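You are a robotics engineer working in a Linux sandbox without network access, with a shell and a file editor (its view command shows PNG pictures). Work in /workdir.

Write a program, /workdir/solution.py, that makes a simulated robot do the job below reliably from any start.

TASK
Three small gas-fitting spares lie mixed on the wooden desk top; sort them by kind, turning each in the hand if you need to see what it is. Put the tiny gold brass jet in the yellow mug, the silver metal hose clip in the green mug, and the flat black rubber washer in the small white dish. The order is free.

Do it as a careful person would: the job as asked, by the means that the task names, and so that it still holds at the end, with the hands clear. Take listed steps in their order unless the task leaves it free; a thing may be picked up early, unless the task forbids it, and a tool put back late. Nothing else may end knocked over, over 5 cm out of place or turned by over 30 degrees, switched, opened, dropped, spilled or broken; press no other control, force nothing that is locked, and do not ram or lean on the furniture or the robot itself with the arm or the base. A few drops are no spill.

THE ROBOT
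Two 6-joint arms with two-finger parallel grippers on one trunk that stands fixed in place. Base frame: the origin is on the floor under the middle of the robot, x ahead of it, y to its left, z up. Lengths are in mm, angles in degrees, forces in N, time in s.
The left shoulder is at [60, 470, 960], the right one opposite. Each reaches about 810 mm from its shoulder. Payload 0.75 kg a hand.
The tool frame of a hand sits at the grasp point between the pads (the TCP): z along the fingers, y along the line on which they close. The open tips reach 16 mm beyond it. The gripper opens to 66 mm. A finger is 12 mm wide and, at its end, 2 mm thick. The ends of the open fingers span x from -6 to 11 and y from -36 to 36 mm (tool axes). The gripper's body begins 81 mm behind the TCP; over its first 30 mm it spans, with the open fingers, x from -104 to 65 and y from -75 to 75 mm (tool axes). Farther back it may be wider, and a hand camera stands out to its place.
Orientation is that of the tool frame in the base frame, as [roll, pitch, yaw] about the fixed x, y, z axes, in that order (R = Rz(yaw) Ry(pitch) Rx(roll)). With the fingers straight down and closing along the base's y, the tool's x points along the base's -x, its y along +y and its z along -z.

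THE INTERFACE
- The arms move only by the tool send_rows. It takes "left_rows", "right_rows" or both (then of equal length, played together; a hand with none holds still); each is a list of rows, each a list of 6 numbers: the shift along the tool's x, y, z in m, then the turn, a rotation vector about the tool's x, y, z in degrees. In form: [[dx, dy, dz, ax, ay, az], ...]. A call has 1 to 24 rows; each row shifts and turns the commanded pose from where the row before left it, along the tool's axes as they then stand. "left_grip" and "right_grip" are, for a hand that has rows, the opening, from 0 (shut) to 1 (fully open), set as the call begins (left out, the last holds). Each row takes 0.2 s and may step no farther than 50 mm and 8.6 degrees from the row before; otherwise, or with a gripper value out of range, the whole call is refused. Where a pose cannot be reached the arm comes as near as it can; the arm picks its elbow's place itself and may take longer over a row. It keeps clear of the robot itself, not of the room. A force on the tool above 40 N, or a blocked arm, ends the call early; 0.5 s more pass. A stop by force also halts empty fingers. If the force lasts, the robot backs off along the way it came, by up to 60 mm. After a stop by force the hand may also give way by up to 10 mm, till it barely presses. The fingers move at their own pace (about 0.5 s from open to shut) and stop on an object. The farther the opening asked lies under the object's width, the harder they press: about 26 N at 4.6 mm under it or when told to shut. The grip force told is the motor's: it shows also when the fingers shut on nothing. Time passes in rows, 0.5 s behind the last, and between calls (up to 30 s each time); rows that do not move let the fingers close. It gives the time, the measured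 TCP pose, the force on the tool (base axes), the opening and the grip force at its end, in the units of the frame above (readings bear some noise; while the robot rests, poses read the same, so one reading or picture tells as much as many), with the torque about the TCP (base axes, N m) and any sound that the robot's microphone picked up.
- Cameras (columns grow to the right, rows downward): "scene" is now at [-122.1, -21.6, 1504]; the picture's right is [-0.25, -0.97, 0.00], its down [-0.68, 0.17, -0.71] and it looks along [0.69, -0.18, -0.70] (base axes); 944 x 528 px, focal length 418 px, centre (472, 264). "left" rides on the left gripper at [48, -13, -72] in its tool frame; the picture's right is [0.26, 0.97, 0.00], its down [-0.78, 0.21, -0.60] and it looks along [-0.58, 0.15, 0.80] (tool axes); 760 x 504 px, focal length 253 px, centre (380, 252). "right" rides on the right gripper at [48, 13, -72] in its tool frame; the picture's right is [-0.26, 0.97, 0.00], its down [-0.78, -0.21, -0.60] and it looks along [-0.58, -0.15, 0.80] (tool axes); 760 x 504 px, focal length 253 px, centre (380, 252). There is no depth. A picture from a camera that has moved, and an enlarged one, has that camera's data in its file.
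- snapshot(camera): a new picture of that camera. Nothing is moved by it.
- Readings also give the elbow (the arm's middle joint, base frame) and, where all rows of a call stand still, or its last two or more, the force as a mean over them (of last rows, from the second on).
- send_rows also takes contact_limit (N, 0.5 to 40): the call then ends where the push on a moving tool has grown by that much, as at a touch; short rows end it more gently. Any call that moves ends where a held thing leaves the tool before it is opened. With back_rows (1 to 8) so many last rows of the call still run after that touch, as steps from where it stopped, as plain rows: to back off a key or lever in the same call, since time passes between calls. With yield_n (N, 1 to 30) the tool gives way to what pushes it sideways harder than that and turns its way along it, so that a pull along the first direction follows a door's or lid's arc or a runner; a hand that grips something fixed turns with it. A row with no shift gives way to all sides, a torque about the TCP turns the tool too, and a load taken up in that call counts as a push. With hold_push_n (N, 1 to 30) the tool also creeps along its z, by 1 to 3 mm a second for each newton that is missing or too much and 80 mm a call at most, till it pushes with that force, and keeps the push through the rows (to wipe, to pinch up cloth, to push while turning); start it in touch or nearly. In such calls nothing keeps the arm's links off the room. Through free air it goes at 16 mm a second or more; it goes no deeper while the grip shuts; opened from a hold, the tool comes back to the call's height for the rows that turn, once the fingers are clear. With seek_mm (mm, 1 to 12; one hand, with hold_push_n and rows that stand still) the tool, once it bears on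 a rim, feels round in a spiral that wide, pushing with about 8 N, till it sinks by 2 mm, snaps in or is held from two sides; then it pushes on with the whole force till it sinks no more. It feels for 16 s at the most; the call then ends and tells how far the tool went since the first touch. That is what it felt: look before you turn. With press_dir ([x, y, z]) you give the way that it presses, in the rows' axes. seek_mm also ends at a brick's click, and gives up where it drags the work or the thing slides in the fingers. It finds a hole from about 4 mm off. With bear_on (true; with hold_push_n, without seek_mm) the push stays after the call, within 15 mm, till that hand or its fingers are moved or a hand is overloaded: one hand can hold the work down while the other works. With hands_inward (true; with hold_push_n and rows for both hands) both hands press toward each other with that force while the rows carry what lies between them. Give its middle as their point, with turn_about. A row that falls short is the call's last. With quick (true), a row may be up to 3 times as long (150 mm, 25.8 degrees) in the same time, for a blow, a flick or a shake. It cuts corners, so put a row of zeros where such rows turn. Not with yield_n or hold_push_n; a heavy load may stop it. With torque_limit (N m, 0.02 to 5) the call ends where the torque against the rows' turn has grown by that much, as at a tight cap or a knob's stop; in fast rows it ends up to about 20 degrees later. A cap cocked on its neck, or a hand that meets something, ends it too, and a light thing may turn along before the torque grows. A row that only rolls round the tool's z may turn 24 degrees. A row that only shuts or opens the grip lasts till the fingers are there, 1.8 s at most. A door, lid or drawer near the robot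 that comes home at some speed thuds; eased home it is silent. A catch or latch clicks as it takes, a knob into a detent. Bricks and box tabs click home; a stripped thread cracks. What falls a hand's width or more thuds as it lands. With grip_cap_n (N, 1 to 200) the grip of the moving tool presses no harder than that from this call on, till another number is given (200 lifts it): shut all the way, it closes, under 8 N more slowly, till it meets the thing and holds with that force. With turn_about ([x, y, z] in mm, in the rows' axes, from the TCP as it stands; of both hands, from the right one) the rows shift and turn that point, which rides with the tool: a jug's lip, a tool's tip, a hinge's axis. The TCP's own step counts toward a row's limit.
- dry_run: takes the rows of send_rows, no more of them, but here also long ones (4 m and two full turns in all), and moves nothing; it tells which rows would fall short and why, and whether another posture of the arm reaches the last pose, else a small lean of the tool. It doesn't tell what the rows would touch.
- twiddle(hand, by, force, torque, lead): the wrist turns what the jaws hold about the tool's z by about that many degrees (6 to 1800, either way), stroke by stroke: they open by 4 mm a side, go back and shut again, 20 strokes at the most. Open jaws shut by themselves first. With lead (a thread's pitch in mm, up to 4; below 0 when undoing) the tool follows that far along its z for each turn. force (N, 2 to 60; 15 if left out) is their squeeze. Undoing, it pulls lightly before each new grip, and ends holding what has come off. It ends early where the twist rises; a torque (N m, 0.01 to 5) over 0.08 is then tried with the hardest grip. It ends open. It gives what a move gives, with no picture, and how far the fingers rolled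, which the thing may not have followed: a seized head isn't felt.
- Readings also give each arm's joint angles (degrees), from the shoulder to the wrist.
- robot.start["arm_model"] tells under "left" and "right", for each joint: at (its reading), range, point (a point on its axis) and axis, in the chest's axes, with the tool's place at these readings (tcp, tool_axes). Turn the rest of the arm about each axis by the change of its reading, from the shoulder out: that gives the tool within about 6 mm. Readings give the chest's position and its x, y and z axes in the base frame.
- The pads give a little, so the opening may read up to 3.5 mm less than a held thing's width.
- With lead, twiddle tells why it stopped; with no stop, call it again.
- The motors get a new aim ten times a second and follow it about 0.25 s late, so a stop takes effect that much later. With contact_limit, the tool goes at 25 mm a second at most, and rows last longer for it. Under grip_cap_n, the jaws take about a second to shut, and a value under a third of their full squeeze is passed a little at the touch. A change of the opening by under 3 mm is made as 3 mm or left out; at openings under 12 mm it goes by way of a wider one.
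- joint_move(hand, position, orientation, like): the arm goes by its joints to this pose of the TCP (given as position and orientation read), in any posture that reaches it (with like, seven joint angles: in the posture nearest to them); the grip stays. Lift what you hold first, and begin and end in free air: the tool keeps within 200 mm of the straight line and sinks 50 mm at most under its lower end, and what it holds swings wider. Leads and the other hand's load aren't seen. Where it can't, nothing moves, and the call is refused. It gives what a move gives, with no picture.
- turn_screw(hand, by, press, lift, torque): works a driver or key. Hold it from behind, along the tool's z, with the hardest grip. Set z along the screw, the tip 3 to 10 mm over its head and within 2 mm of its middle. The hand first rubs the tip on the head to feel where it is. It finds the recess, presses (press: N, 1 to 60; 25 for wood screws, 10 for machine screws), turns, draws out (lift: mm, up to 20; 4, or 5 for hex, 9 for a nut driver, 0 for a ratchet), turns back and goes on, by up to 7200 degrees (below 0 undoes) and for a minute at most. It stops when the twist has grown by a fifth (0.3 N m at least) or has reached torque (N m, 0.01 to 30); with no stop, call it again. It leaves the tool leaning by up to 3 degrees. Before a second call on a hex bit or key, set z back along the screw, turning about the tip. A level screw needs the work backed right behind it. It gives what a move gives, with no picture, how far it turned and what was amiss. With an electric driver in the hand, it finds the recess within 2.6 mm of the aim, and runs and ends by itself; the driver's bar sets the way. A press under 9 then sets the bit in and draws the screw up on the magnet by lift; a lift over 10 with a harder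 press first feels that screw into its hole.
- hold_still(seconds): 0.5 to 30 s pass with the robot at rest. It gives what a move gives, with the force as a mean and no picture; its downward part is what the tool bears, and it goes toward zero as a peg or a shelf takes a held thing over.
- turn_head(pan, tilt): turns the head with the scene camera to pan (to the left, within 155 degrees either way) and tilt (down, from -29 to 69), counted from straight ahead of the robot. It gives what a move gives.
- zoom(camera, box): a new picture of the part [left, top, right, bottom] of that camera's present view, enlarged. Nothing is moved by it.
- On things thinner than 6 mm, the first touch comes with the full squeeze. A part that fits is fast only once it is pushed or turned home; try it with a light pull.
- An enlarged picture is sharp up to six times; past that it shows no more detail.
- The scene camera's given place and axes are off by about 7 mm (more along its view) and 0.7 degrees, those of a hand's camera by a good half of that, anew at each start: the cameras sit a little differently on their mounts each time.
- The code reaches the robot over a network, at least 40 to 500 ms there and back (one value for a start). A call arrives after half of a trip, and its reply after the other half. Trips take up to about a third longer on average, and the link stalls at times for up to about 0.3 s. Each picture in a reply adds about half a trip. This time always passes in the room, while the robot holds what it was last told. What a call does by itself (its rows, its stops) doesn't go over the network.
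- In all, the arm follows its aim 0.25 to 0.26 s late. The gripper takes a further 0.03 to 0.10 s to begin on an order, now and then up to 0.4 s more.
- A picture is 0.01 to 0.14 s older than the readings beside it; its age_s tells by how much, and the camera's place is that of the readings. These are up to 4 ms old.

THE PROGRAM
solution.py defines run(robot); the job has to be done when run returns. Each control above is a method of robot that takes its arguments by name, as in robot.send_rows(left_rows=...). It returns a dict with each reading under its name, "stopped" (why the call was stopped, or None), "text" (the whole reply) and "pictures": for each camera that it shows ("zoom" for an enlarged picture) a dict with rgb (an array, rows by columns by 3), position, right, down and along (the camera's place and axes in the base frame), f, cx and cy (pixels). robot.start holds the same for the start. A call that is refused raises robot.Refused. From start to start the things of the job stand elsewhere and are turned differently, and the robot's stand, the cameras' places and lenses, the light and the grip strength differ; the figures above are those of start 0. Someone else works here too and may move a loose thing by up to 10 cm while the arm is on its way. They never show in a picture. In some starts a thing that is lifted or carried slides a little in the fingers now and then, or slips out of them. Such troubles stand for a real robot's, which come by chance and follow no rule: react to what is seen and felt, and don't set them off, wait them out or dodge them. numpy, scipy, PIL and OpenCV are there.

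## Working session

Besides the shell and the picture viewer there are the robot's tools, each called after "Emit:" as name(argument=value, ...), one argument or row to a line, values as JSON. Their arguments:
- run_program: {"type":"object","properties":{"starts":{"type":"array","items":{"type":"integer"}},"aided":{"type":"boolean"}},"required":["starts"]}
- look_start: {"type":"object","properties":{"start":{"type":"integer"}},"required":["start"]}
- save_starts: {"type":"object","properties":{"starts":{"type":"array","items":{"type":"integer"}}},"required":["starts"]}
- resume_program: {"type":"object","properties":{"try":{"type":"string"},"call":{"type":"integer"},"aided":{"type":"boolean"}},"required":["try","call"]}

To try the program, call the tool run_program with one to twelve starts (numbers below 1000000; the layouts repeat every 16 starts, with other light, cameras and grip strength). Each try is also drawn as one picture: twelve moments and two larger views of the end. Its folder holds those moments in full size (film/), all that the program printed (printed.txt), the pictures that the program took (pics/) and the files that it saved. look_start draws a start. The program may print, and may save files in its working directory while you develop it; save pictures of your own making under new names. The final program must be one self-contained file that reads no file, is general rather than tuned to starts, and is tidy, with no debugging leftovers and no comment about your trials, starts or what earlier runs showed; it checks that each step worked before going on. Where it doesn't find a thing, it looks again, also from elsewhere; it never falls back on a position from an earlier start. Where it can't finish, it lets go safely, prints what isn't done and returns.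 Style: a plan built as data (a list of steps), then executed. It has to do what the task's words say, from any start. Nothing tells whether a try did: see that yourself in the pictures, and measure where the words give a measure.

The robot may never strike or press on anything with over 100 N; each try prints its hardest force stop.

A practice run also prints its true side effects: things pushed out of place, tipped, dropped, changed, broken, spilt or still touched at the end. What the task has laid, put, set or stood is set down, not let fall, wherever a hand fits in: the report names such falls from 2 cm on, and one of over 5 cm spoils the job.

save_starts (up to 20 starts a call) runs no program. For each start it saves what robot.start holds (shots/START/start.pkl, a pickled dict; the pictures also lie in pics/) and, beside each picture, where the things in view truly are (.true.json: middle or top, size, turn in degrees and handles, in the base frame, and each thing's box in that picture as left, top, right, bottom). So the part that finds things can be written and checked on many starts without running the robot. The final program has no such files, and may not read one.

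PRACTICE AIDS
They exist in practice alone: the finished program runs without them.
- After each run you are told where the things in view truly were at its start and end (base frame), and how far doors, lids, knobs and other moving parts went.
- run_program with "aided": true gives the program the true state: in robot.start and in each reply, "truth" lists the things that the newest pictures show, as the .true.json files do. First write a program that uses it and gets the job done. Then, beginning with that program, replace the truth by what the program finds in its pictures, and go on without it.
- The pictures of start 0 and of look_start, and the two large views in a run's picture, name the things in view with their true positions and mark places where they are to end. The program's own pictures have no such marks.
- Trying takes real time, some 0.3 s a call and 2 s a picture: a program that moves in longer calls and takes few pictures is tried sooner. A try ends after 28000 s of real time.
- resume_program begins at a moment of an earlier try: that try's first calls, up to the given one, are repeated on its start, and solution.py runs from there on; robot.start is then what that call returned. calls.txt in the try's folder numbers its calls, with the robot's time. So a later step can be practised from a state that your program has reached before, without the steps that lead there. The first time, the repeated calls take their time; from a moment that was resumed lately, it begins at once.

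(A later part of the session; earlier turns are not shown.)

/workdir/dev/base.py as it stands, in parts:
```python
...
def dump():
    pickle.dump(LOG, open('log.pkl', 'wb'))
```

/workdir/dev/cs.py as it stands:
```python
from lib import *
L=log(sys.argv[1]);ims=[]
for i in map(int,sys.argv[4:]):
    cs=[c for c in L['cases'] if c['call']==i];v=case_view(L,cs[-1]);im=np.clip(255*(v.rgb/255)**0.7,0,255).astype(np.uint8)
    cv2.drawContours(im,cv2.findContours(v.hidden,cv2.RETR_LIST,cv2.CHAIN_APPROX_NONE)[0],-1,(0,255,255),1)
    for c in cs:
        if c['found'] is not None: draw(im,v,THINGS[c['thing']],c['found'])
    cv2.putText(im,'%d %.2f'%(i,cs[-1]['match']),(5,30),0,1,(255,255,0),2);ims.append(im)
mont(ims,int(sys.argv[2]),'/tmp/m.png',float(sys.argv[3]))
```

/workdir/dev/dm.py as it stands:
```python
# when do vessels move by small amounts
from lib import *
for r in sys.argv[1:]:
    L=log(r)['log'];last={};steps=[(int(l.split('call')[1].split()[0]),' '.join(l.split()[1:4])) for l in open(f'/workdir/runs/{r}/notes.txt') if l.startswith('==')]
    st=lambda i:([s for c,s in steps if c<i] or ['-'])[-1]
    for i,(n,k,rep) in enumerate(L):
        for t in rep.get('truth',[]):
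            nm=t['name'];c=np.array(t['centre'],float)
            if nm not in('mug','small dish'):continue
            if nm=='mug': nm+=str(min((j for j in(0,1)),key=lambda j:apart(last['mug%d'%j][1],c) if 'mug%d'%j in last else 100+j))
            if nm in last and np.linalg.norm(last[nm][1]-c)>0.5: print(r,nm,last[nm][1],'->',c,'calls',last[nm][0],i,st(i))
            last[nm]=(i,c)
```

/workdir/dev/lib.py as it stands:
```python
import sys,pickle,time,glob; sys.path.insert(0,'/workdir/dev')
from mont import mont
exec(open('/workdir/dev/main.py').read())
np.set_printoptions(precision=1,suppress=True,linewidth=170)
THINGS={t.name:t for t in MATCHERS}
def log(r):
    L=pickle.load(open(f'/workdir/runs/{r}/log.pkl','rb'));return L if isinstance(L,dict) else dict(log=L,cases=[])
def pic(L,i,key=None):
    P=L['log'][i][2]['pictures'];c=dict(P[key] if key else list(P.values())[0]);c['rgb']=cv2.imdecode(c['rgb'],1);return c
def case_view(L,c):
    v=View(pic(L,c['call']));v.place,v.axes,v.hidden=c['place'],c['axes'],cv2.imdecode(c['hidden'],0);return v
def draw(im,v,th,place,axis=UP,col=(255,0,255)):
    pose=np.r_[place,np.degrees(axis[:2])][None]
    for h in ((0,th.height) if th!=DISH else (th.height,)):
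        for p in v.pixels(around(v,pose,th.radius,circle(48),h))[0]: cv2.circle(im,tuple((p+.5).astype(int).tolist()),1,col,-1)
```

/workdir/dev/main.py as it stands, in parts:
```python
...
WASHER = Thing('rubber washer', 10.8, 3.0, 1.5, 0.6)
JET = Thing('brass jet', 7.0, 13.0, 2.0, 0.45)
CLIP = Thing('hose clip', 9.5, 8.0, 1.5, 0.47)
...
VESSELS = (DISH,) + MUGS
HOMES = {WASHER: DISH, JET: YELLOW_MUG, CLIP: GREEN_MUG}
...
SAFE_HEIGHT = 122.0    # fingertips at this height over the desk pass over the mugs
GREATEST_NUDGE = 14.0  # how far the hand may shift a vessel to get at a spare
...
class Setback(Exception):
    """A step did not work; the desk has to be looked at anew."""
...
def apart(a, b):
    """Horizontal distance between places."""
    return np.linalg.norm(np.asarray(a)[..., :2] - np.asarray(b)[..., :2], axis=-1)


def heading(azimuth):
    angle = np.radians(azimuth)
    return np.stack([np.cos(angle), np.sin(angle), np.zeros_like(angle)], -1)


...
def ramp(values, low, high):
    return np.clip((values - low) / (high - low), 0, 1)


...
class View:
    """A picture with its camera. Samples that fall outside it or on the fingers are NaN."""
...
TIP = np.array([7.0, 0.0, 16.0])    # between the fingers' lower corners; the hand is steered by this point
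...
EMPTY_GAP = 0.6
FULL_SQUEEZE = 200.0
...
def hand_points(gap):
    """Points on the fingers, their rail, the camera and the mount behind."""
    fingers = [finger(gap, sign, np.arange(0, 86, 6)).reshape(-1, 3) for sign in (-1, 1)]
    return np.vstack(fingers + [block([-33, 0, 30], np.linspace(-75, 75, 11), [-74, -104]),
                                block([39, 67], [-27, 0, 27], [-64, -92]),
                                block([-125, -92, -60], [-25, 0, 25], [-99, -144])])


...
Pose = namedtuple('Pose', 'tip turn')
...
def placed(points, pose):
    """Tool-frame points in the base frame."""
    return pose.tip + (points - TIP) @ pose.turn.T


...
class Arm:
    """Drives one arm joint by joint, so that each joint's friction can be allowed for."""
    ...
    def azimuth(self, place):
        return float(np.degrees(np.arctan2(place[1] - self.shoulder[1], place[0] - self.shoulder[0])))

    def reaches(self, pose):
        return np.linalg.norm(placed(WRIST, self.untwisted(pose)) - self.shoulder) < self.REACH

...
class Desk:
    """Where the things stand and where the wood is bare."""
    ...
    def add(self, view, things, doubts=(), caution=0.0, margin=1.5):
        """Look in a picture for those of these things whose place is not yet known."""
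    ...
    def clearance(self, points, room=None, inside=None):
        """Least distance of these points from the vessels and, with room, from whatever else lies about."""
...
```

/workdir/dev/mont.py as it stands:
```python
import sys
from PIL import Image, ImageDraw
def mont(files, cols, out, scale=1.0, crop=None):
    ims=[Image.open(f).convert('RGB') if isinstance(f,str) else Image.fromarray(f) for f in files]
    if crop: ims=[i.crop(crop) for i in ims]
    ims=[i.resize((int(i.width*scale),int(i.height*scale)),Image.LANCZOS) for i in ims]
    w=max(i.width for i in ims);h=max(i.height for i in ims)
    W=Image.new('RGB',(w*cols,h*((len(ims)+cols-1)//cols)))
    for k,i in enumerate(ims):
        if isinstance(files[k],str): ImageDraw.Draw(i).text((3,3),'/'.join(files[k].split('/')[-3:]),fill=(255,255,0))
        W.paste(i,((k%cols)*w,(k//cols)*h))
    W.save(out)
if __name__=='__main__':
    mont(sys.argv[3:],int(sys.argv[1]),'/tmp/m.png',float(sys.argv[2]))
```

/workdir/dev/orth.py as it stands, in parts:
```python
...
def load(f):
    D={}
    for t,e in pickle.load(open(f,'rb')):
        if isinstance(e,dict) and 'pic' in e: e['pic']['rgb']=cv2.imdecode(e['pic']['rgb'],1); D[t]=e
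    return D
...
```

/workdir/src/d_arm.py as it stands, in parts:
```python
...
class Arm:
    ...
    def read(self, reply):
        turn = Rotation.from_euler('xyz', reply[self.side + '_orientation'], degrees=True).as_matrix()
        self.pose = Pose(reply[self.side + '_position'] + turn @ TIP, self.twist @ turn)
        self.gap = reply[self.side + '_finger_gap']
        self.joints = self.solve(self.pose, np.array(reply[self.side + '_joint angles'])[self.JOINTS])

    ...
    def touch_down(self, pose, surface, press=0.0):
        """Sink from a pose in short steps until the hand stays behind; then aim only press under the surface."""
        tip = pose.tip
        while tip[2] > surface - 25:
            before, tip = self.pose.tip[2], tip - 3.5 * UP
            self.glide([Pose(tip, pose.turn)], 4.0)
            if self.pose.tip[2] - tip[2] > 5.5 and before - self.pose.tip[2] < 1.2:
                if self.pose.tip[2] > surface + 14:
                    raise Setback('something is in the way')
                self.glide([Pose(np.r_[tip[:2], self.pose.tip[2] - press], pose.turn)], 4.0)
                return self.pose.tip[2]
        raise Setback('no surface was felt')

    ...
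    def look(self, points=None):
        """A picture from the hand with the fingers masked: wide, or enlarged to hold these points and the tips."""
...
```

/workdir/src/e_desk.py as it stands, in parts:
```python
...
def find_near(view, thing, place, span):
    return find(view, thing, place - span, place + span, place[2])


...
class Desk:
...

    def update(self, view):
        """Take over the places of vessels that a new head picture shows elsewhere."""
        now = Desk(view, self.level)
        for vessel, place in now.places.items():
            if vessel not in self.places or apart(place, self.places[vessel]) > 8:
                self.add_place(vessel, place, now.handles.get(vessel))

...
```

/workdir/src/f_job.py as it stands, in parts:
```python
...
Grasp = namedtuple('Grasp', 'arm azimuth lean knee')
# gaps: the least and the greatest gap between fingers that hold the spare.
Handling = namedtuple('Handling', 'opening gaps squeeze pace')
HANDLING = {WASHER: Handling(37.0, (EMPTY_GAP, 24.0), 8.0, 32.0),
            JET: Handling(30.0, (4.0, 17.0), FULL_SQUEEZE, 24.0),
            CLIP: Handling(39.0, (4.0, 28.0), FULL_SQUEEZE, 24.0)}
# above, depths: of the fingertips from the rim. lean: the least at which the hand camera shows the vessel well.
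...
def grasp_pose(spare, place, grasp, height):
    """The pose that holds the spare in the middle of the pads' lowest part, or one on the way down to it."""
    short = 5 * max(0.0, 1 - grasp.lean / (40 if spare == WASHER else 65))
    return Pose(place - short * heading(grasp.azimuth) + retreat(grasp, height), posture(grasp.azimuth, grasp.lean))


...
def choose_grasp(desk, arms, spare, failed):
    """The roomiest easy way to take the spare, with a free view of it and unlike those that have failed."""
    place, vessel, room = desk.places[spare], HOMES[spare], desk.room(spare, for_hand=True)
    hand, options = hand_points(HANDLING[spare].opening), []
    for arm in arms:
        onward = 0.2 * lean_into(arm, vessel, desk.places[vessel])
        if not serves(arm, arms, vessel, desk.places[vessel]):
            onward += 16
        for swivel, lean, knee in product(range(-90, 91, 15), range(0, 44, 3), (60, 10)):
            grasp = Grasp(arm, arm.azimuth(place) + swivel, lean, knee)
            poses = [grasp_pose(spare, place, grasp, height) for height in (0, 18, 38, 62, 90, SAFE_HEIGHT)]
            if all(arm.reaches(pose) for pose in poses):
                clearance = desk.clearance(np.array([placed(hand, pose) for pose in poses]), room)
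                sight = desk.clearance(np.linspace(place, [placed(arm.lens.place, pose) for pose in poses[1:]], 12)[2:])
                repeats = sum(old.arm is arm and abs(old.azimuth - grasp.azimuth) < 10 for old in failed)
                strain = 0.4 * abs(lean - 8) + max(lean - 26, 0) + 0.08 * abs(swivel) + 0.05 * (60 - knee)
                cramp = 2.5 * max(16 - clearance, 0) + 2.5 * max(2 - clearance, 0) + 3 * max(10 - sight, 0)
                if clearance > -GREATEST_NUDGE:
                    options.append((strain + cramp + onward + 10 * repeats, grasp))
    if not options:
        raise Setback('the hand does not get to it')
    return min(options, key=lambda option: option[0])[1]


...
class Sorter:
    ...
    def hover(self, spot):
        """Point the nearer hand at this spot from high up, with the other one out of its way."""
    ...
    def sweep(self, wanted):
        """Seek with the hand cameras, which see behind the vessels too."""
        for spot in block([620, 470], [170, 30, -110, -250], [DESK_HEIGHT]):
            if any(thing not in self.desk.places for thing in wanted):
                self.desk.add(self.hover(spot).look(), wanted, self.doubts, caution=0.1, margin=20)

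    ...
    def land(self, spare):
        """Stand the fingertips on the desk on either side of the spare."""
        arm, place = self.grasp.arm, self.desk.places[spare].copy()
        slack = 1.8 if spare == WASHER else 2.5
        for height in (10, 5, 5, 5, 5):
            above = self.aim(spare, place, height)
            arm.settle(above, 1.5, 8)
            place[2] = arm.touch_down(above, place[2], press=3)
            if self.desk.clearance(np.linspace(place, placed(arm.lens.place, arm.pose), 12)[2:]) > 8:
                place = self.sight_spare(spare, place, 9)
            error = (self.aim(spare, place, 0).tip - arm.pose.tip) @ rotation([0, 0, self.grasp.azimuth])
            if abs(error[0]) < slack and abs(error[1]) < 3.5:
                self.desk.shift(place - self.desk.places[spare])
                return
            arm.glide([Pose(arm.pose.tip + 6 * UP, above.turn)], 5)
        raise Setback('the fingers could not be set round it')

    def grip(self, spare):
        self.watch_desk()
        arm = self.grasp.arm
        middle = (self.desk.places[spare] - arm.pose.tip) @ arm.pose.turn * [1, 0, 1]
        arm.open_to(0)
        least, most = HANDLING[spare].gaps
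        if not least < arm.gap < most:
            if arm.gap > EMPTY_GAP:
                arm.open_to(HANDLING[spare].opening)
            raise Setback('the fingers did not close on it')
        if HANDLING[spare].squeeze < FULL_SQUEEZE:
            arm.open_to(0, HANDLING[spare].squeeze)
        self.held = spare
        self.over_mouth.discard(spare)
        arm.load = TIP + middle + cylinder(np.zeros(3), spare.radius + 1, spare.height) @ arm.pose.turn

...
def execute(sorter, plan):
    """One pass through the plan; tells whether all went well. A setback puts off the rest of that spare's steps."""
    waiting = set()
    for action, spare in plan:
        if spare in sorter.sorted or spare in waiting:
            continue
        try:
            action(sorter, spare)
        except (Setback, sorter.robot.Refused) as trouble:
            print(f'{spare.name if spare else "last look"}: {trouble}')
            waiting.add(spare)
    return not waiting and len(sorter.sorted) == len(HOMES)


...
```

```bash
cd /workdir/dev; python3 dm.py 017_start13 016_start13 019_start25 012_start1; cat c1.py | head -30; python3 - <<'E'
import json,glob,numpy as np
P={}
for f in sorted(glob.glob('/workdir/shots/*/pics/*scene*.true.json')):
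    s=int(f.split('/')[3]); 
    if s>=16: continue
    t=json.load(open(f))
    t=t if isinstance(t,list) else t.get('things',t)
    print(s,[(x['name'][:12],[int(v) for v in (x.get('middle') or x.get('top'))[:2]]) for x in t if any(k in x['name'] for k in ('dish','mug','jet','clip','washer'))])
E
```

```text
017_start13 mug0 [608. -40. 847.] -> [610. -42. 847.] calls 17 18 approach rubber washer
017_start13 mug0 [610. -42. 847.] -> [612. -46. 847.] calls 19 20 land rubber washer
017_start13 mug0 [612. -46. 847.] -> [613. -47. 848.] calls 22 23 land rubber washer
017_start13 mug0 [613. -47. 848.] -> [613. -48. 847.] calls 23 24 land rubber washer
017_start13 mug0 [613. -48. 847.] -> [614. -48. 847.] calls 24 25 land rubber washer
017_start13 small dish [498.  70. 818.] -> [499.  69. 818.] calls 33 34 put rubber washer
017_start13 small dish [499.  69. 818.] -> [500.  69. 818.] calls 35 36 put rubber washer
017_start13 small dish [500.  69. 818.] -> [502.  67. 818.] calls 36 37 put rubber washer
017_start13 small dish [502.  67. 818.] -> [500.  69. 818.] calls 38 39 put rubber washer
016_start13 mug0 [608. -40. 847.] -> [608. -43. 847.] calls 13 14 approach rubber washer
016_start13 mug0 [608. -43. 847.] -> [609. -43. 847.] calls 15 16 approach rubber washer
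019_start25 small dish [573.  65. 818.] -> [593.  88. 818.] calls 34 35 approach rubber washer
019_start25 small dish [593.  88. 818.] -> [594.  87. 818.] calls 71 72 put rubber washer
019_start25 small dish [594.  87. 818.] -> [594.  89. 818.] calls 74 75 put rubber washer
012_start1 small dish [543.  80. 818.] -> [544.  79. 818.] calls 35 36 put rubber washer
012_start1 small dish [544.  79. 818.] -> [543.  79. 818.] calls 38 39 put rubber washer
012_start1 mug0 [608. -40. 847.] -> [608. -40. 848.] calls 72 73 put brass jet
012_start1 mug0 [608. -40. 848.] -> [608. -40. 847.] calls 73 74 put brass jet
from lib import *
L=log('019_start30')
class R: pass
st=dict(L['log'][0][2]);st['pictures']={k:pic(L,0,k) for k in st['pictures']};R.start=st
arms=[Arm(R,s) for s in ('left','right')];d=Desk(View(pic(L,7)),800.)
for side,xy in ((0,(560,70)),(0,(498,70)),(1,(498,70)),(1,(494,89)),(0,(593,67)),(0,(638,92)),(0,(640,40)),(0,(660,70))):
    a=arms[side];d.places={DISH:np.r_[xy,800.]};d.handles={};a.gap=19.8
    for gl in (9,24):
        a.load=TIP+np.array([-4,0,0.])+cylinder(np.zeros(3),11.8,3)@posture(0,gl)
        t=time.time();e,p=choose_release(d,a,DISH)
        print(a.side,xy,gl,'lean %.0f'%lean_of(p),p.tip-d.places[DISH],'clear %.1f'%d.clearance(placed(np.vstack([hand_points(26.8),a.load]),p),inside=DISH),'%.2fs'%(time.time()-t))Traceback (most recent call last):
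  File "<stdin>", line 8, in <module>
TypeError: 'NoneType' object is not subscriptable
```

```bash
cd /workdir/dev; python3 - <<'E'
import json,glob,numpy as np
for f in sorted(glob.glob('/workdir/shots/*/pics/*scene*.true.json')):
    s=int(f.split('/')[3]); 
    if s>=16: continue
    t=json.load(open(f))
    t=t if isinstance(t,list) else t.get('things',t)
    if s==0: print(t[0])
    print(s,[(x['name'][:10],[int(v) for v in (x.get('middle') or x.get('top') or x.get('position') or [0,0])[:2]]) for x in t if any(k in x['name'] for k in ('dish','mug','jet','clip','washer'))])
E
cat dm.py; grep -E "GRASP|SETBACK|==" ../runs/019_start25/notes.txt | head -30
```

```text
{'name': 'brass jet', 'centre': [421.0, -99.0, 806.0], 'size': [12.0, 14.0, 13.0], 'yaw': 18.0, 'tilt': 0, 'foot_top_z': [800.0, 813.0], 'box': [439, 316, 445, 323]}
0 [('brass jet', [0, 0]), ('mug', [0, 0]), ('hose clip', [0, 0]), ('mug', [0, 0]), ('gas washer', [0, 0]), ('small dish', [0, 0])]
1 [('brass jet', [0, 0]), ('mug', [0, 0]), ('hose clip', [0, 0]), ('mug', [0, 0]), ('gas washer', [0, 0]), ('small dish', [0, 0])]
10 [('brass jet', [0, 0]), ('mug', [0, 0]), ('hose clip', [0, 0]), ('mug', [0, 0]), ('gas washer', [0, 0]), ('small dish', [0, 0])]
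11 [('brass jet', [0, 0]), ('mug', [0, 0]), ('hose clip', [0, 0]), ('mug', [0, 0]), ('gas washer', [0, 0]), ('small dish', [0, 0])]
12 [('brass jet', [0, 0]), ('mug', [0, 0]), ('hose clip', [0, 0]), ('mug', [0, 0]), ('gas washer', [0, 0]), ('small dish', [0, 0])]
13 [('brass jet', [0, 0]), ('mug', [0, 0]), ('hose clip', [0, 0]), ('mug', [0, 0]), ('gas washer', [0, 0]), ('small dish', [0, 0])]
14 [('brass jet', [0, 0]), ('mug', [0, 0]), ('hose clip', [0, 0]), ('mug', [0, 0]), ('gas washer', [0, 0]), ('small dish', [0, 0])]
15 [('brass jet', [0, 0]), ('mug', [0, 0]), ('hose clip', [0, 0]), ('mug', [0, 0]), ('gas washer', [0, 0]), ('small dish', [0, 0])]
2 [('brass jet', [0, 0]), ('mug', [0, 0]), ('hose clip', [0, 0]), ('mug', [0, 0]), ('gas washer', [0, 0]), ('small dish', [0, 0])]
3 [('brass jet', [0, 0]), ('mug', [0, 0]), ('hose clip', [0, 0]), ('mug', [0, 0]), ('gas washer', [0, 0]), ('small dish', [0, 0])]
4 [('mug', [0, 0]), ('hose clip', [0, 0]), ('mug', [0, 0]), ('gas washer', [0, 0]), ('small dish', [0, 0])]
5 [('brass jet', [0, 0]), ('mug', [0, 0]), ('hose clip', [0, 0]), ('mug', [0, 0]), ('gas washer', [0, 0]), ('small dish', [0, 0])]
6 [('brass jet', [0, 0]), ('mug', [0, 0]), ('hose clip', [0, 0]), ('mug', [0, 0]), ('gas washer', [0, 0]), ('small dish', [0, 0])]
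7 [('brass jet', [0, 0]), ('mug', [0, 0]), ('hose clip', [0, 0]), ('mug', [0, 0]), ('gas washer', [0, 0]), ('small dish', [0, 0])]
8 [('brass jet', [0, 0]), ('mug', [0, 0]), ('hose clip', [0, 0]), ('mug', [0, 0]), ('gas washer', [0, 0]), ('small dish', [0, 0])]
9 [('brass jet', [0, 0]), ('mug', [0, 0]), ('hose clip', [0, 0]), ('mug', [0, 0]), ('gas washer', [0, 0]), ('small dish', [0, 0])]
# when do vessels move by small amounts
from lib import *
for r in sys.argv[1:]:
    L=log(r)['log'];last={};steps=[(int(l.split('call')[1].split()[0]),' '.join(l.split()[1:4])) for l in open(f'/workdir/runs/{r}/notes.txt') if l.startswith('==')]
    st=lambda i:([s for c,s in steps if c<i] or ['-'])[-1]
    for i,(n,k,rep) in enumerate(L):
        for t in rep.get('truth',[]):
            nm=t['name'];c=np.array(t['centre'],float)
            if nm not in('mug','small dish'):continue
            if nm=='mug': nm+=str(min((j for j in(0,1)),key=lambda j:apart(last['mug%d'%j][1],c) if 'mug%d'%j in last else 100+j))
            if nm in last and np.linalg.norm(last[nm][1]-c)>0.5: print(r,nm,last[nm][1],'->',c,'calls',last[nm][0],i,st(i))
            last[nm]=(i,c)
== free_hands rubber washer call 27 t 54.2
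== locate rubber washer call 28 t 58.6
  GRASP left swivel 0 lean 15 knee 60 clear 19.2 handles [0, 0]
== approach rubber washer call 29 t 58.6
== land rubber washer call 42 t 75.6
== grip rubber washer call 58 t 95.4
== carry rubber washer call 60 t 97.7
== put rubber washer call 66 t 103.6
== confirm rubber washer call 76 t 119.0
== free_hands brass jet call 77 t 119.0
== locate brass jet call 79 t 126.2
  GRASP left swivel 0 lean 9 knee 60 clear 21.3 handles [0, 0]
== approach brass jet call 80 t 126.2
== land brass jet call 91 t 141.1
== grip brass jet call 107 t 161.4
== carry brass jet call 108 t 162.8
!! SETBACK it was put down for the other hand
== free_hands hose clip call 118 t 177.7
== locate hose clip call 121 t 186.2
  GRASP right swivel -15 lean 9 knee 60 clear 16.9 handles [0, 0]
== approach hose clip call 122 t 186.2
== land hose clip call 133 t 201.2
== grip hose clip call 141 t 211.4
== carry hose clip call 142 t 213.1
== put hose clip call 145 t 217.8
== confirm hose clip call 149 t 226.2
== inspect - - call 150 t 227.3
== free_hands rubber washer call 153 t 233.3
== locate rubber washer call 153 t 233.3
  GRASP right swivel 0 lean 33 knee 10 clear -8.4 handles [0, 0]
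```

```bash
cd /workdir/dev; python3 - <<'E'
import json,glob,numpy as np
for s in range(16):
    f=glob.glob(f'/workdir/shots/{s}/pics/*scene*.true.json')[0]
    t=json.load(open(f))
    print(s,' '.join('%s(%d,%d)'%(x['name'].split()[-1],*x['centre'][:2]) for x in t if any(k in x['name'] for k in ('dish','mug','jet','clip','washer'))))
E
```

```text
Traceback (most recent call last):
  File "<stdin>", line 5, in <module>
  File "<stdin>", line 5, in <genexpr>
  File "<stdin>", line 5, in <genexpr>
TypeError: string indices must be integers, not 'str'
```

```bash
cd /workdir/dev; python3 - <<'E'
import json,glob,numpy as np
for s in range(16):
    f=glob.glob(f'/workdir/shots/{s}/pics/*scene*.true.json')[0]
    t=json.load(open(f)); t=t if isinstance(t,list) else t['things']
    print(s,' '.join('%s(%d,%d)'%(x['name'].split()[-1],*x['centre'][:2]) for x in t if any(k in x['name'] for k in ('dish','mug','jet','clip','washer'))))
E
```

```text
0 jet(421,-99) mug(608,-40) clip(421,-176) mug(568,-158) washer(418,3) dish(518,68)
1 jet(422,-88) mug(608,-40) clip(484,-68) mug(497,-155) washer(468,113) dish(543,80)
2 jet(421,-126) mug(608,-40) clip(416,-221) mug(598,-150) washer(426,140) dish(471,59)
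3 jet(504,-225) mug(587,-41) clip(493,-167) mug(598,-200) washer(425,-116) dish(469,8)
4 mug(608,-40) clip(425,-248) mug(598,-150) washer(452,131) dish(560,70)
5 jet(478,-11) mug(608,-40) clip(415,-95) mug(598,-150) washer(477,57) dish(560,70)
6 jet(483,33) mug(569,-33) clip(481,-169) mug(576,-154) washer(442,124) dish(560,70)
7 jet(480,-151) mug(608,-40) clip(502,-83) mug(598,-150) washer(483,75) dish(560,70)
8 jet(412,-145) mug(608,-40) clip(486,-153) mug(598,-150) washer(470,57) dish(560,70)
9 jet(493,89) mug(608,-40) clip(492,-161) mug(598,-150) washer(486,11) dish(573,65)
10 jet(442,-119) mug(608,-40) clip(479,-182) mug(568,-138) washer(467,75) dish(560,70)
11 jet(560,-105) mug(658,-40) clip(561,-28) mug(648,-150) washer(500,110) dish(589,61)
12 jet(514,-132) mug(608,-40) clip(451,-30) mug(636,-238) washer(422,36) dish(498,73)
13 jet(501,-128) mug(608,-40) clip(430,-64) mug(598,-150) washer(519,-27) dish(498,70)
14 jet(464,-103) mug(623,-51) clip(533,-132) mug(648,-150) washer(507,86) dish(593,67)
15 jet(516,-231) mug(575,-93) clip(467,-246) mug(598,-200) washer(473,-76) dish(545,7)
```

```bash
cd /workdir/dev; cat > g1.py <<'E'
from lib import *
import json
from multiprocessing import Pool
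RUNS={}
for r in sorted(glob.glob('/workdir/runs/02[012]_*')):
    RUNS[int(r.split('start')[1])%16]=r.split('/')[-1]
def setup(lay):
    L=log(RUNS[lay])
    class R: pass
    st=dict(L['log'][0][2]);st['pictures']={k:pic(L,0,k) for k in st['pictures']};R.start=st
    arms=[Arm(R,s) for s in ('left','right')]
    i=L['cases'][0]['call'];v=View(pic(L,i));d=Desk(v,800.);d.add(v,HOMES)
    return arms,d
def evaluate(desk,arms,spare,asides):
    place,room=desk.places[spare],desk.room(spare,True);hand=hand_points(HANDLING[spare].opening);tips=hand[hand[:,2]>TIP[2]-1]
    out=[]
    for arm in arms:
        for swivel,lean,knee in product(range(-90,91,15),range(0,44,3),(60,10)):
            g=Grasp(arm,arm.azimuth(place)+swivel,lean,knee)
            if not all(arm.reaches(grasp_pose(spare,place,g,h)) for h in (0,62,122)): continue
            for a in asides:
                H=(0,18,27,35,62,90,122)
                poses=[grasp_pose(spare,place,g,h) for h in H]
                poses=[Pose(p.tip+a*ramp(h,18,35)*heading(g.azimuth+90),p.turn) for p,h in zip(poses,H)]
                out.append((desk.clearance(np.array([placed(hand,p) for p in poses]),room),desk.clearance(np.array([placed(tips,p) for p in poses]),room),a))
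    return np.array(out)
def job(lay):
    arms,d=setup(lay);rng=np.random.default_rng(lay);base=dict(d.places);res=[];n=0
    room=d.room(WASHER,True)
    while n<400:
        th=list(base)[rng.integers(len(base))];p=base[th]+rng.uniform(30,100)*heading(rng.uniform(0,360))
        if p[0]<390+th.radius or room(p)<th.radius*.8: continue
        if any(apart(p,q)<th.radius+o.radius+1 for o,q in base.items() if o!=th): continue
        n+=1;d.places={**base,th:p}
        for s in HOMES:
            if s not in d.places: continue
            gaps={v:apart(d.places[s],d.places[v])-v.radius for v in VESSELS if v in d.places and th in (s,v)}
            if gaps and min(gaps.values())<32:
                v=min(gaps,key=gaps.get);o=evaluate(d,arms,s,(0,-16,16))
                z=o[o[:,2]==0];f=lambda o:(o[o[:,1]>3][:,0].max() if (o[:,1]>3).any() else -99)
                res.append((lay,th.name,s.name,v.name,gaps[v],f(z),f(o),d.places[s][:2],(d.places[v]-d.places[s])[:2]))
    return res
if __name__=='__main__':
    print(sorted(RUNS))
    with Pool(8) as P: R=sum(P.map(job,sorted(RUNS)),[])
    pickle.dump(R,open('/tmp/g1.pkl','wb'));N=400*len(RUNS)
    for v in ('dish','mug'):
        r=[x for x in R if v in x[3]];a=np.array([x[5] for x in r]);b=np.array([x[6] for x in r])
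        print(v,len(r)/N,[(t,round((a<t).sum()/N,4),round((b<t).sum()/N,4)) for t in (2,-5,-10,-14,-20,-30)])
E
nproc; time timeout 570 python3 g1.py
```

```text
2
[0, 1, 2, 3, 4, 5, 6, 7, 8, 9, 10, 11, 12, 13, 14, 15]multiprocessing.pool.RemoteTraceback: 
"""
Traceback (most recent call last):
  File "/workdir/dev/g1.py", line 40, in job
    z=o[o[:,2]==0];f=lambda o:(o[o[:,1]>3][:,0].max() if (o[:,1]>3).any() else -99)
        ~^^^^^
IndexError: too many indices for array: array is 1-dimensional, but 2 were indexed
"""

The above exception was the direct cause of the following exception:

Traceback (most recent call last):
  File "/workdir/dev/g1.py", line 45, in <module>
    with Pool(8) as P: R=sum(P.map(job,sorted(RUNS)),[])
                             ~~~~~^^^^^^^^^^^^^^^^^^
IndexError: too many indices for array: array is 1-dimensional, but 2 were indexed

real	8m2.225s
user	15m23.301s
sys	0m2.982s
```

```bash
cd /workdir/dev; sed -i 's/while n<400/while n<150/; s/N=400\*/N=150*/; s/Pool(8)/Pool(2)/; s/    return np.array(out)/    return np.array(out+[(-199,9,0)])/; s/product(range(-90,91,15),range(0,44,3),(60,10))/product(range(-90,91,15),range(0,44,6),(60,10))/' g1.py; export OMP_NUM_THREADS=1 OPENBLAS_NUM_THREADS=1; time timeout 570 python3 g1.py
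```

```text
[0, 1, 2, 3, 4, 5, 6, 7, 8, 9, 10, 11, 12, 13, 14, 15]
dish 0.06875 [(2, np.float64(0.0146), np.float64(0.0146)), (-5, np.float64(0.0062), np.float64(0.0054)), (-10, np.float64(0.0021), np.float64(0.0017)), (-14, np.float64(0.0008), np.float64(0.0008)), (-20, np.float64(0.0004), np.float64(0.0004)), (-30, np.float64(0.0004), np.float64(0.0004))]
mug 0.09916666666666667 [(2, np.float64(0.0204), np.float64(0.0204)), (-5, np.float64(0.0125), np.float64(0.0125)), (-10, np.float64(0.0092), np.float64(0.0083)), (-14, np.float64(0.0075), np.float64(0.0075)), (-20, np.float64(0.0071), np.float64(0.0071)), (-30, np.float64(0.0058), np.float64(0.005))]
real	1m52.127s
user	3m12.307s
sys	0m1.877s
```

```bash
cd /workdir/dev; python3 - <<'E'
import pickle,numpy as np
np.set_printoptions(precision=0,suppress=True)
for x in pickle.load(open('/tmp/g1.pkl','rb')):
    if x[5]<-9: print(x[0],x[1],'|',x[2],x[3],'gap %.0f best %.0f aside %.0f'%x[4:7],x[7],x[8])
E
```

```text
1 hose clip | hose clip green mug gap 13 best -23 aside -23 [ 533. -116.] [-20. -48.]
1 hose clip | hose clip green mug gap 23 best -23 aside -23 [ 550. -115.] [-37. -50.]
1 brass jet | brass jet green mug gap 12 best -199 aside -199 [ 462. -173.] [51.  8.]
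1 hose clip | hose clip green mug gap 11 best -23 aside -23 [ 501. -116.] [ 12. -49.]
3 hose clip | hose clip yellow mug gap 17 best -14 aside -14 [ 555. -108.] [20. 53.]
4 brass jet | brass jet green mug gap 12 best -199 aside -199 [557. -84.] [  1. -51.]
4 brass jet | brass jet yellow mug gap 14 best -199 aside -29 [551. -78.] [18. 49.]
5 rubber washer | rubber washer yellow mug gap 12 best -11 aside -10 [555.  -6.] [ 34. -38.]
5 brass jet | brass jet yellow mug gap 8 best -11 aside -10 [563.  -5.] [ 26. -40.]
6 hose clip | hose clip green mug gap 11 best -199 aside -199 [ 560. -153.] [ 49. -10.]
6 hose clip | hose clip green mug gap 16 best -199 aside -199 [ 558. -142.] [ 51. -20.]
7 rubber washer | rubber washer white dish gap 27 best -12 aside -12 [548. 134.] [ 21. -70.]
7 hose clip | hose clip green mug gap 12 best -199 aside -199 [ 576. -111.] [ 17. -48.]
7 hose clip | hose clip yellow mug gap 11 best -11 aside -11 [566. -12.] [ 36. -35.]
7 hose clip | hose clip yellow mug gap 11 best -199 aside -199 [606. -97.] [-4. 50.]
7 hose clip | hose clip yellow mug gap 14 best -10 aside -10 [571. -90.] [31. 43.]
9 rubber washer | rubber washer white dish gap 12 best -15 aside -15 [569.  15.] [ 8. 58.]
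9 rubber washer | rubber washer white dish gap 14 best -12 aside -12 [557.  16.] [20. 57.]
9 hose clip | hose clip green mug gap 19 best -199 aside -25 [565. -90.] [ 20. -55.]
11 green mug | brass jet green mug gap 11 best -199 aside -199 [ 537. -110.] [ -8. -50.]
11 brass jet | brass jet green mug gap 12 best -199 aside -199 [ 578. -111.] [ 27. -43.]
11 hose clip | hose clip yellow mug gap 15 best -9 aside -9 [578. -85.] [37. 40.]
11 brass jet | brass jet green mug gap 15 best -199 aside -33 [ 584. -103.] [ 22. -50.]
11 brass jet | brass jet green mug gap 16 best -199 aside -30 [ 583. -103.] [ 23. -50.]
11 brass jet | brass jet green mug gap 15 best -199 aside -199 [ 625. -103.] [-19. -50.]
11 hose clip | hose clip white dish gap 22 best -199 aside -199 [623.  17.] [-58.  36.]
11 hose clip | hose clip green mug gap 15 best -199 aside -199 [603. -99.] [  2. -54.]
13 rubber washer | rubber washer yellow mug gap 14 best -16 aside -16 [574.  -1.] [ 29. -45.]
14 rubber washer | rubber washer white dish gap 29 best -12 aside -10 [568. 131.] [ 24. -71.]
```

```bash
cd /workdir; awk '/== locate hose clip call 59/,/== land hose clip call 93/' runs/022_start155/notes.txt | grep -vE "^  move|lens|CHANGE" | cut -c1-150; cd dev; python3 cs.py 022_start155 2 0.8 70 72 74
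```

```text
== locate hose clip call 59 t 99.0
  [pic call 60 zoom]
  search white dish [495.7   2.3 800. ] 0.96
  search yellow mug [615.1 -45.5 800. ] 0.86
  search green mug [ 605.5 -153.2  800. ] 0.84
  search rubber washer [479.3 101.2 800. ] 0.94
  search brass jet [598.3 -78.9 800. ] 0.07
  search hose clip [ 649.5 -212.8  800. ] 0.30
  [pic call 61 zoom]
  search hose clip [ 595.1 -185.4  800. ] 0.17
  [pic call 62 zoom]
  search hose clip [519.5 142.7 800. ] 0.32
  [pic call 63 zoom]
  search hose clip [511.4 264.5 800. ] 0.35
  [pic call 64 zoom]
  search hose clip [499.9 -41.3 800. ] 0.26
  [pic call 65 zoom]
  search hose clip [651.4 -95.6 800. ] 0.33
  [pic call 66 zoom]
  search hose clip [511.8 264.4 800. ] 0.26
  [pic call 68 snapshot]
  search hose clip [524.7  37.6 800. ] 0.26
  [pic call 70 snapshot]
  search hose clip [495.3 110.6 800. ] 0.86
  search rubber washer [497.4 108.4 800. ] 0.88
  search hose clip [542.9  34.8 800. ] 0.23
  [pic call 72 snapshot]
  search hose clip [543.4  37.3 800. ] 0.27
  [pic call 74 snapshot]
  search hose clip [500.6 108.6 800. ] 0.85
  search rubber washer [503.3 109.1 800. ] 0.90
  search hose clip [435.8 125.9 800. ] 0.18
  [pic call 77 snapshot]
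  search hose clip [560.1 -28.4 800. ] 0.59
  search rubber washer [551.1 -37.4 800. ] 0.00
  GRASP right swivel 0 lean 30 knee 60 clear -8.8 handles [0, 0]
== approach hose clip call 78 t 138.5
  [pic call 80 zoom]
  search hose clip [562.4 -28.  800. ] 0.86
  search rubber washer [551.6 -33.7 800. ] 0.40
  [pic call 81 zoom]
  search hose clip [497.9 -41.7 800. ] 0.29
  [pic call 83 zoom]
  search hose clip [562.3 -27.5 800. ] 0.89
  search rubber washer [551.7 -33.3 800. ] 0.32
  twist [0. 0. 0.] point [562.3 -27.5 804. ]
  [pic call 84 zoom]
  [pic call 86 zoom]
  search hose clip [562.  -27.7 800. ] 0.92
  search rubber washer [551.  -33.3 800. ] 0.19
  twist [-0.2  0.1 -0. ] point [561.9 -27.9 804. ]
  [pic call 87 zoom]
  [pic call 89 zoom]
  search hose clip [561.6 -27.4 800. ] 0.92
  search rubber washer [552.6 -36.4 800. ] 0.00
  twist [ 0.4  0.6 -0.8] point [561.3 -27.3 804.2]
  [pic call 90 zoom]
  [pic call 92 zoom]
  search hose clip [561.  -27.  800.2] 0.91
  search rubber washer [552.  -36.  800.2] 0.00
  twist [ 0.7  0.8 -1.2] point [561.2 -26.9 804.1]
  [pic call 93 zoom]
== land hose clip call 93 t 156.4
```

View /tmp/m.png

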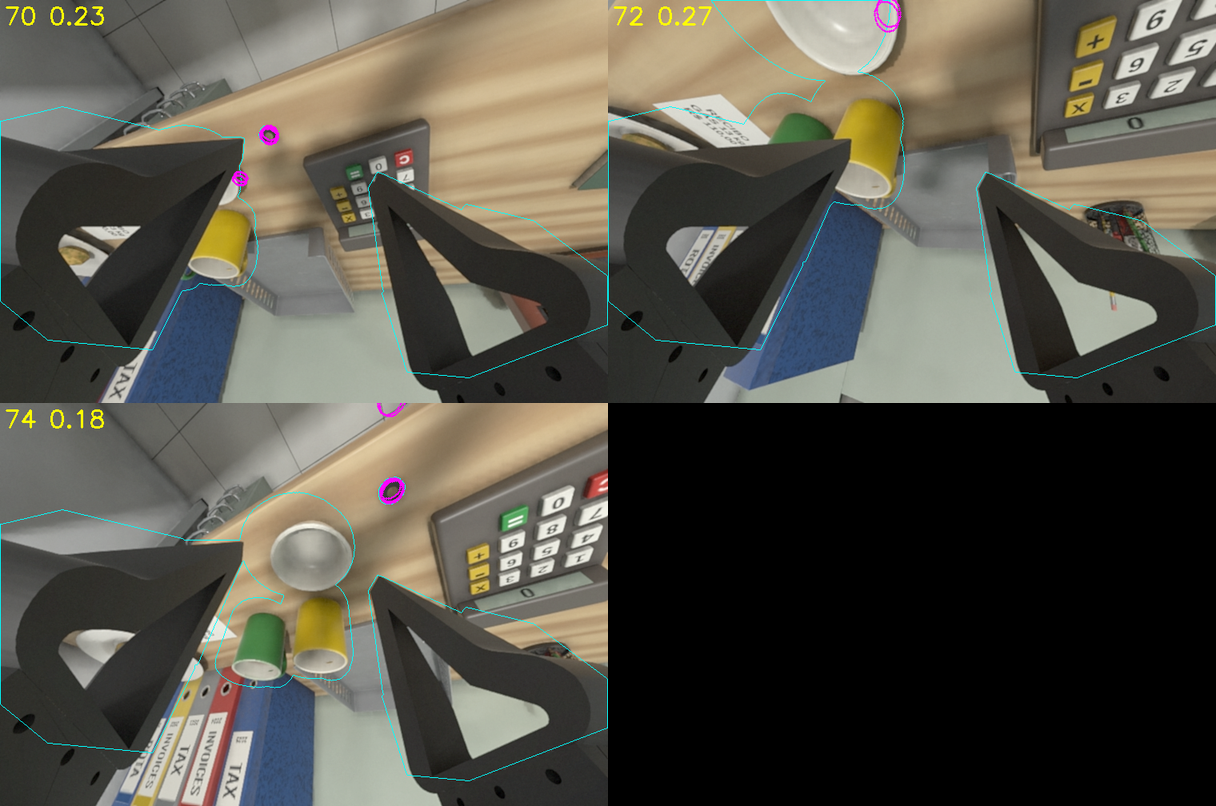

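```bash
cd /workdir; python3 - <<'E'
import re
def sub(f,a,b):
    t=open(f).read(); assert t.count(a)==1,(f,a,t.count(a)); open(f,'w').write(t.replace(a,b))
F='src/f_job.py'
sub(F,'''# gaps: the least and the greatest gap between fingers that hold the spare.
Handling = namedtuple('Handling', 'opening gaps squeeze pace')
HANDLING = {WASHER: Handling(37.0, (EMPTY_GAP, 24.0), 8.0, 32.0),
            JET: Handling(30.0, (4.0, 17.0), FULL_SQUEEZE, 24.0),
            CLIP: Handling(39.0, (4.0, 28.0), FULL_SQUEEZE, 24.0)}''','''# gaps: the ranges of the gap between fingers that hold the spare. A washer on its rim is held by its faces.
Handling = namedtuple('Handling', 'opening gaps squeeze pace')
HANDLING = {WASHER: Handling(37.0, [(14, 24), (EMPTY_GAP, 3.5)], 8.0, 32.0),
            JET: Handling(30.0, [(7, 17)], FULL_SQUEEZE, 24.0),
            CLIP: Handling(39.0, [(12, 28)], FULL_SQUEEZE, 24.0)}''')
sub(F,'''        least, most = HANDLING[spare].gaps
        if not least < arm.gap < most:''','''        if not any(least < arm.gap < most for least, most in HANDLING[spare].gaps):''')
sub(F,'''    hand, options = hand_points(HANDLING[spare].opening), []
    for arm in arms:''','''    hand, options = hand_points(HANDLING[spare].opening), []
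    ends = hand[:, 2] == TIP[2]
    for arm in arms:''')
sub(F,'''            poses = [grasp_pose(spare, place, grasp, height) for height in (0, 18, 38, 62, 90, SAFE_HEIGHT)]
            if all(arm.reaches(pose) for pose in poses):
                clearance = desk.clearance(np.array([placed(hand, pose) for pose in poses]), room)
''','''            poses = [grasp_pose(spare, place, grasp, height) for height in (0, 18, 33, 62, 90, SAFE_HEIGHT)]
            if all(arm.reaches(pose) for pose in poses):
                points = np.array([placed(hand, pose) for pose in poses])
                clearance = desk.clearance(points, room)
''')
sub(F,'''                if clearance > -GREATEST_NUDGE:
''','''                if clearance > -GREATEST_NUDGE and desk.clearance(points[:, ends]) > 4:
''')
sub(F,'''    """The roomiest easy way to take the spare, with a free view of it and unlike those that have failed."""''',
'''    """The roomiest easy way to take the spare, with a free view of it and unlike those that have failed.

    The sides of the fingers may have to nudge a vessel, but their ends must never come down on one.
    """''')
sub(F,'''                self.desk.add(self.hover(spot).look(), wanted, self.doubts, caution=0.1, margin=20)''',
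'''                view = self.hover(spot).look()
                margin = 6 if self.desk.line_up(view, spot) else 20
                self.desk.add(view, wanted, self.doubts, caution=0.1, margin=margin)''')
sub(F,'''            place[2] = arm.touch_down(above, place[2], press=3)
''','''            surface = arm.touch_down(above, place[2], press=3)
            if surface > place[2] + 14:
                raise Setback('something is in the way')
            place[2] = surface
''')
sub('src/d_arm.py','''                if self.pose.tip[2] > surface + 14:
                    raise Setback('something is in the way')
''','')
sub('src/e_desk.py','''    def update(self, view):''','''    def line_up(self, view, spot):
        """Shift a hand picture so that it shows the vessel nearest to the spot as mapped; tells whether it could."""
        for vessel in sorted(set(VESSELS) & set(self.places), key=lambda vessel: apart(self.places[vessel], spot)):
            place = find_near(view, vessel, self.places[vessel], 40)
            if place is not None:
                view.place = view.place + self.places[vessel] - place
                return True
        return False

    def update(self, view):''')
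sub(F,"except (Setback, sorter.robot.Refused) as trouble:","except (Setback, sorter.robot.Refused, ValueError) as trouble:")
E
./build.sh; cat dev/mkresume.py; grep -n "" runs/022_start155/calls.txt | sed -n 56,62p | cut -c1-150
```

```text
# append a shim so that solution.py can start from a resumed moment
import sys,pickle
L=pickle.load(open(f'/workdir/runs/{sys.argv[1]}/log.pkl','rb'))['log'][0][2]
open('/workdir/solution.py','a').write('''
_run0 = _run
def _run(robot):
    start = dict(robot.start, arm_model=%r, pictures={})
    for cam in ('scene', 'left', 'right'):
        r = robot.snapshot(camera=cam); start['pictures'].update(r['pictures']); start.update({k: v for k, v in r.items() if k != 'pictures'})
    robot.start = start
    _run0(robot)
''' % (L['arm_model'],))
56:56 90.3 s send_rows
57:57 91.7 s send_rows
58:58 93.5 s send_rows
59:59 99.0 s send_rows
60:60 99.2 s zoom
61:61 101.9 s zoom
62:62 102.8 s zoom
```

```bash
cd /workdir; python3 dev/mkresume.py 022_start155; cat >> solution.py <<'E'
PLAN = [s for s in PLAN if s.spare == CLIP] + PLAN[-1:]
ATTEMPTS = 3
E
```

```text
(no output)
```

Emit:
resume_program(
  try="022_start155",
  call=59,
  aided=true,
)

```text
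start 155: the program ran to its end; ended at 263 s after 79 calls; force stops 0; side effects: none; picture: runs/023_start155/film.png
truly, at the start (base frame, mm): brass jet middle [560.0, -105.0, 806.0], turned 92.0 degrees; mug middle [658.0, -40.0, 847.0], turned 0.0 degrees; hose clip middle [561.0, -28.0, 804.0], turned -133.0 degrees; mug middle [648.0, -150.0, 847.0], turned 0.0 degrees; gas washer middle [500.0, 110.0, 801.0], turned 124.0 degrees; small dish middle [589.0, 61.0, 818.0], turned 84.0 degrees; calculator equals key middle [568.0, 201.0, 825.0], slid to -0.0 (shut 0.0, open 3.0); calculator zero key middle [566.0, 230.0, 825.0], slid to -0.0 (shut 0.0, open 3.0); calculator plus key middle [599.0, 175.0, 825.0], slid to -0.0 (shut 0.0, open 3.0); calculator clear key middle [564.0, 259.0, 825.0], slid to -0.0 (shut 0.0, open 3.0); gas receipt middle [580.0, -300.0, 800.0], its own corners [[519.0, -360.0, 800.0], [617.0, -378.0, 800.0], [641.0, -240.0, 800.0], [543.0, -222.0, 800.0]], 100% lying open; calculator nine key middle [597.0, 204.0, 825.0], slid to -0.0 (shut 0.0, open 3.0); calculator eight key middle [595.0, 232.0, 825.0], slid to -0.0 (shut 0.0, open 3.0); calculator minus key middle [628.0, 177.0, 825.0], slid to -0.0 (shut 0.0, open 3.0); calculator seven key middle [593.0, 261.0, 825.0], slid to -0.0 (shut 0.0, open 3.0); calculator six key middle [626.0, 206.0, 825.0], slid to -0.0 (shut 0.0, open 3.0)
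truly, at the end (base frame, mm): mug middle [658.0, -40.0, 847.0], turned 0.0 degrees; hose clip middle [561.0, -28.0, 804.0], turned -133.0 degrees; mug middle [648.0, -150.0, 847.0], turned 0.0 degrees; gas washer middle [500.0, 110.0, 801.0], turned 124.0 degrees; small dish middle [518.0, 9.0, 818.0], turned 81.0 degrees; calculator clear key middle [564.0, 259.0, 825.0], slid to -0.0 (shut 0.0, open 3.0); calculator zero key middle [566.0, 230.0, 825.0], slid to -0.0 (shut 0.0, open 3.0); calculator equals key middle [568.0, 201.0, 825.0], slid to -0.0 (shut 0.0, open 3.0); garlic roll middle [558.0, -491.0, 823.0]; calculator seven key middle [593.0, 261.0, 825.0], slid to -0.0 (shut 0.0, open 3.0); gas receipt middle [580.0, -300.0, 800.0], its own corners [[519.0, -360.0, 800.0], [617.0, -378.0, 800.0], [641.0, -240.0, 800.0], [543.0, -222.0, 800.0]], 100% lying open; calculator eight key middle [595.0, 232.0, 825.0], slid to -0.0 (shut 0.0, open 3.0); calculator nine key middle [597.0, 204.0, 825.0], slid to -0.0 (shut 0.0, open 3.0)
truly, parts that move: calculator equals key slides from 0 (shut) to 3 (open) mm: -0 at the start, -0 to -0 on the way, -0 at the end; calculator zero key slides from 0 (shut) to 3 (open) mm: -0 at the start, -0 to -0 on the way, -0 at the end; calculator plus key slides from 0 (shut) to 3 (open) mm: -0 at the start, -0 to -0 on the way, -0 at the end; calculator clear key slides from 0 (shut) to 3 (open) mm: -0 at the start, -0 to -0 on the way, -0 at the end; calculator nine key slides from 0 (shut) to 3 (open) mm: -0 at the start, -0 to -0 on the way, -0 at the end; calculator eight key slides from 0 (shut) to 3 (open) mm: -0 at the start, -0 to -0 on the way, -0 at the end; calculator minus key slides from 0 (shut) to 3 (open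) mm: -0 at the start, -0 to -0 on the way, -0 at the end; calculator seven key slides from 0 (shut) to 3 (open) mm: -0 at the start, -0 to -0 on the way, -0 at the end
hose clip: the hand camera does not show it
hose clip: the hand camera does not show it
hose clip: the hand camera does not show it
NOT DONE: rubber washer into the white dish
NOT DONE: brass jet into the yellow mug
NOT DONE: hose clip into the green mug
calls 79 pics 46 cpu 31
```

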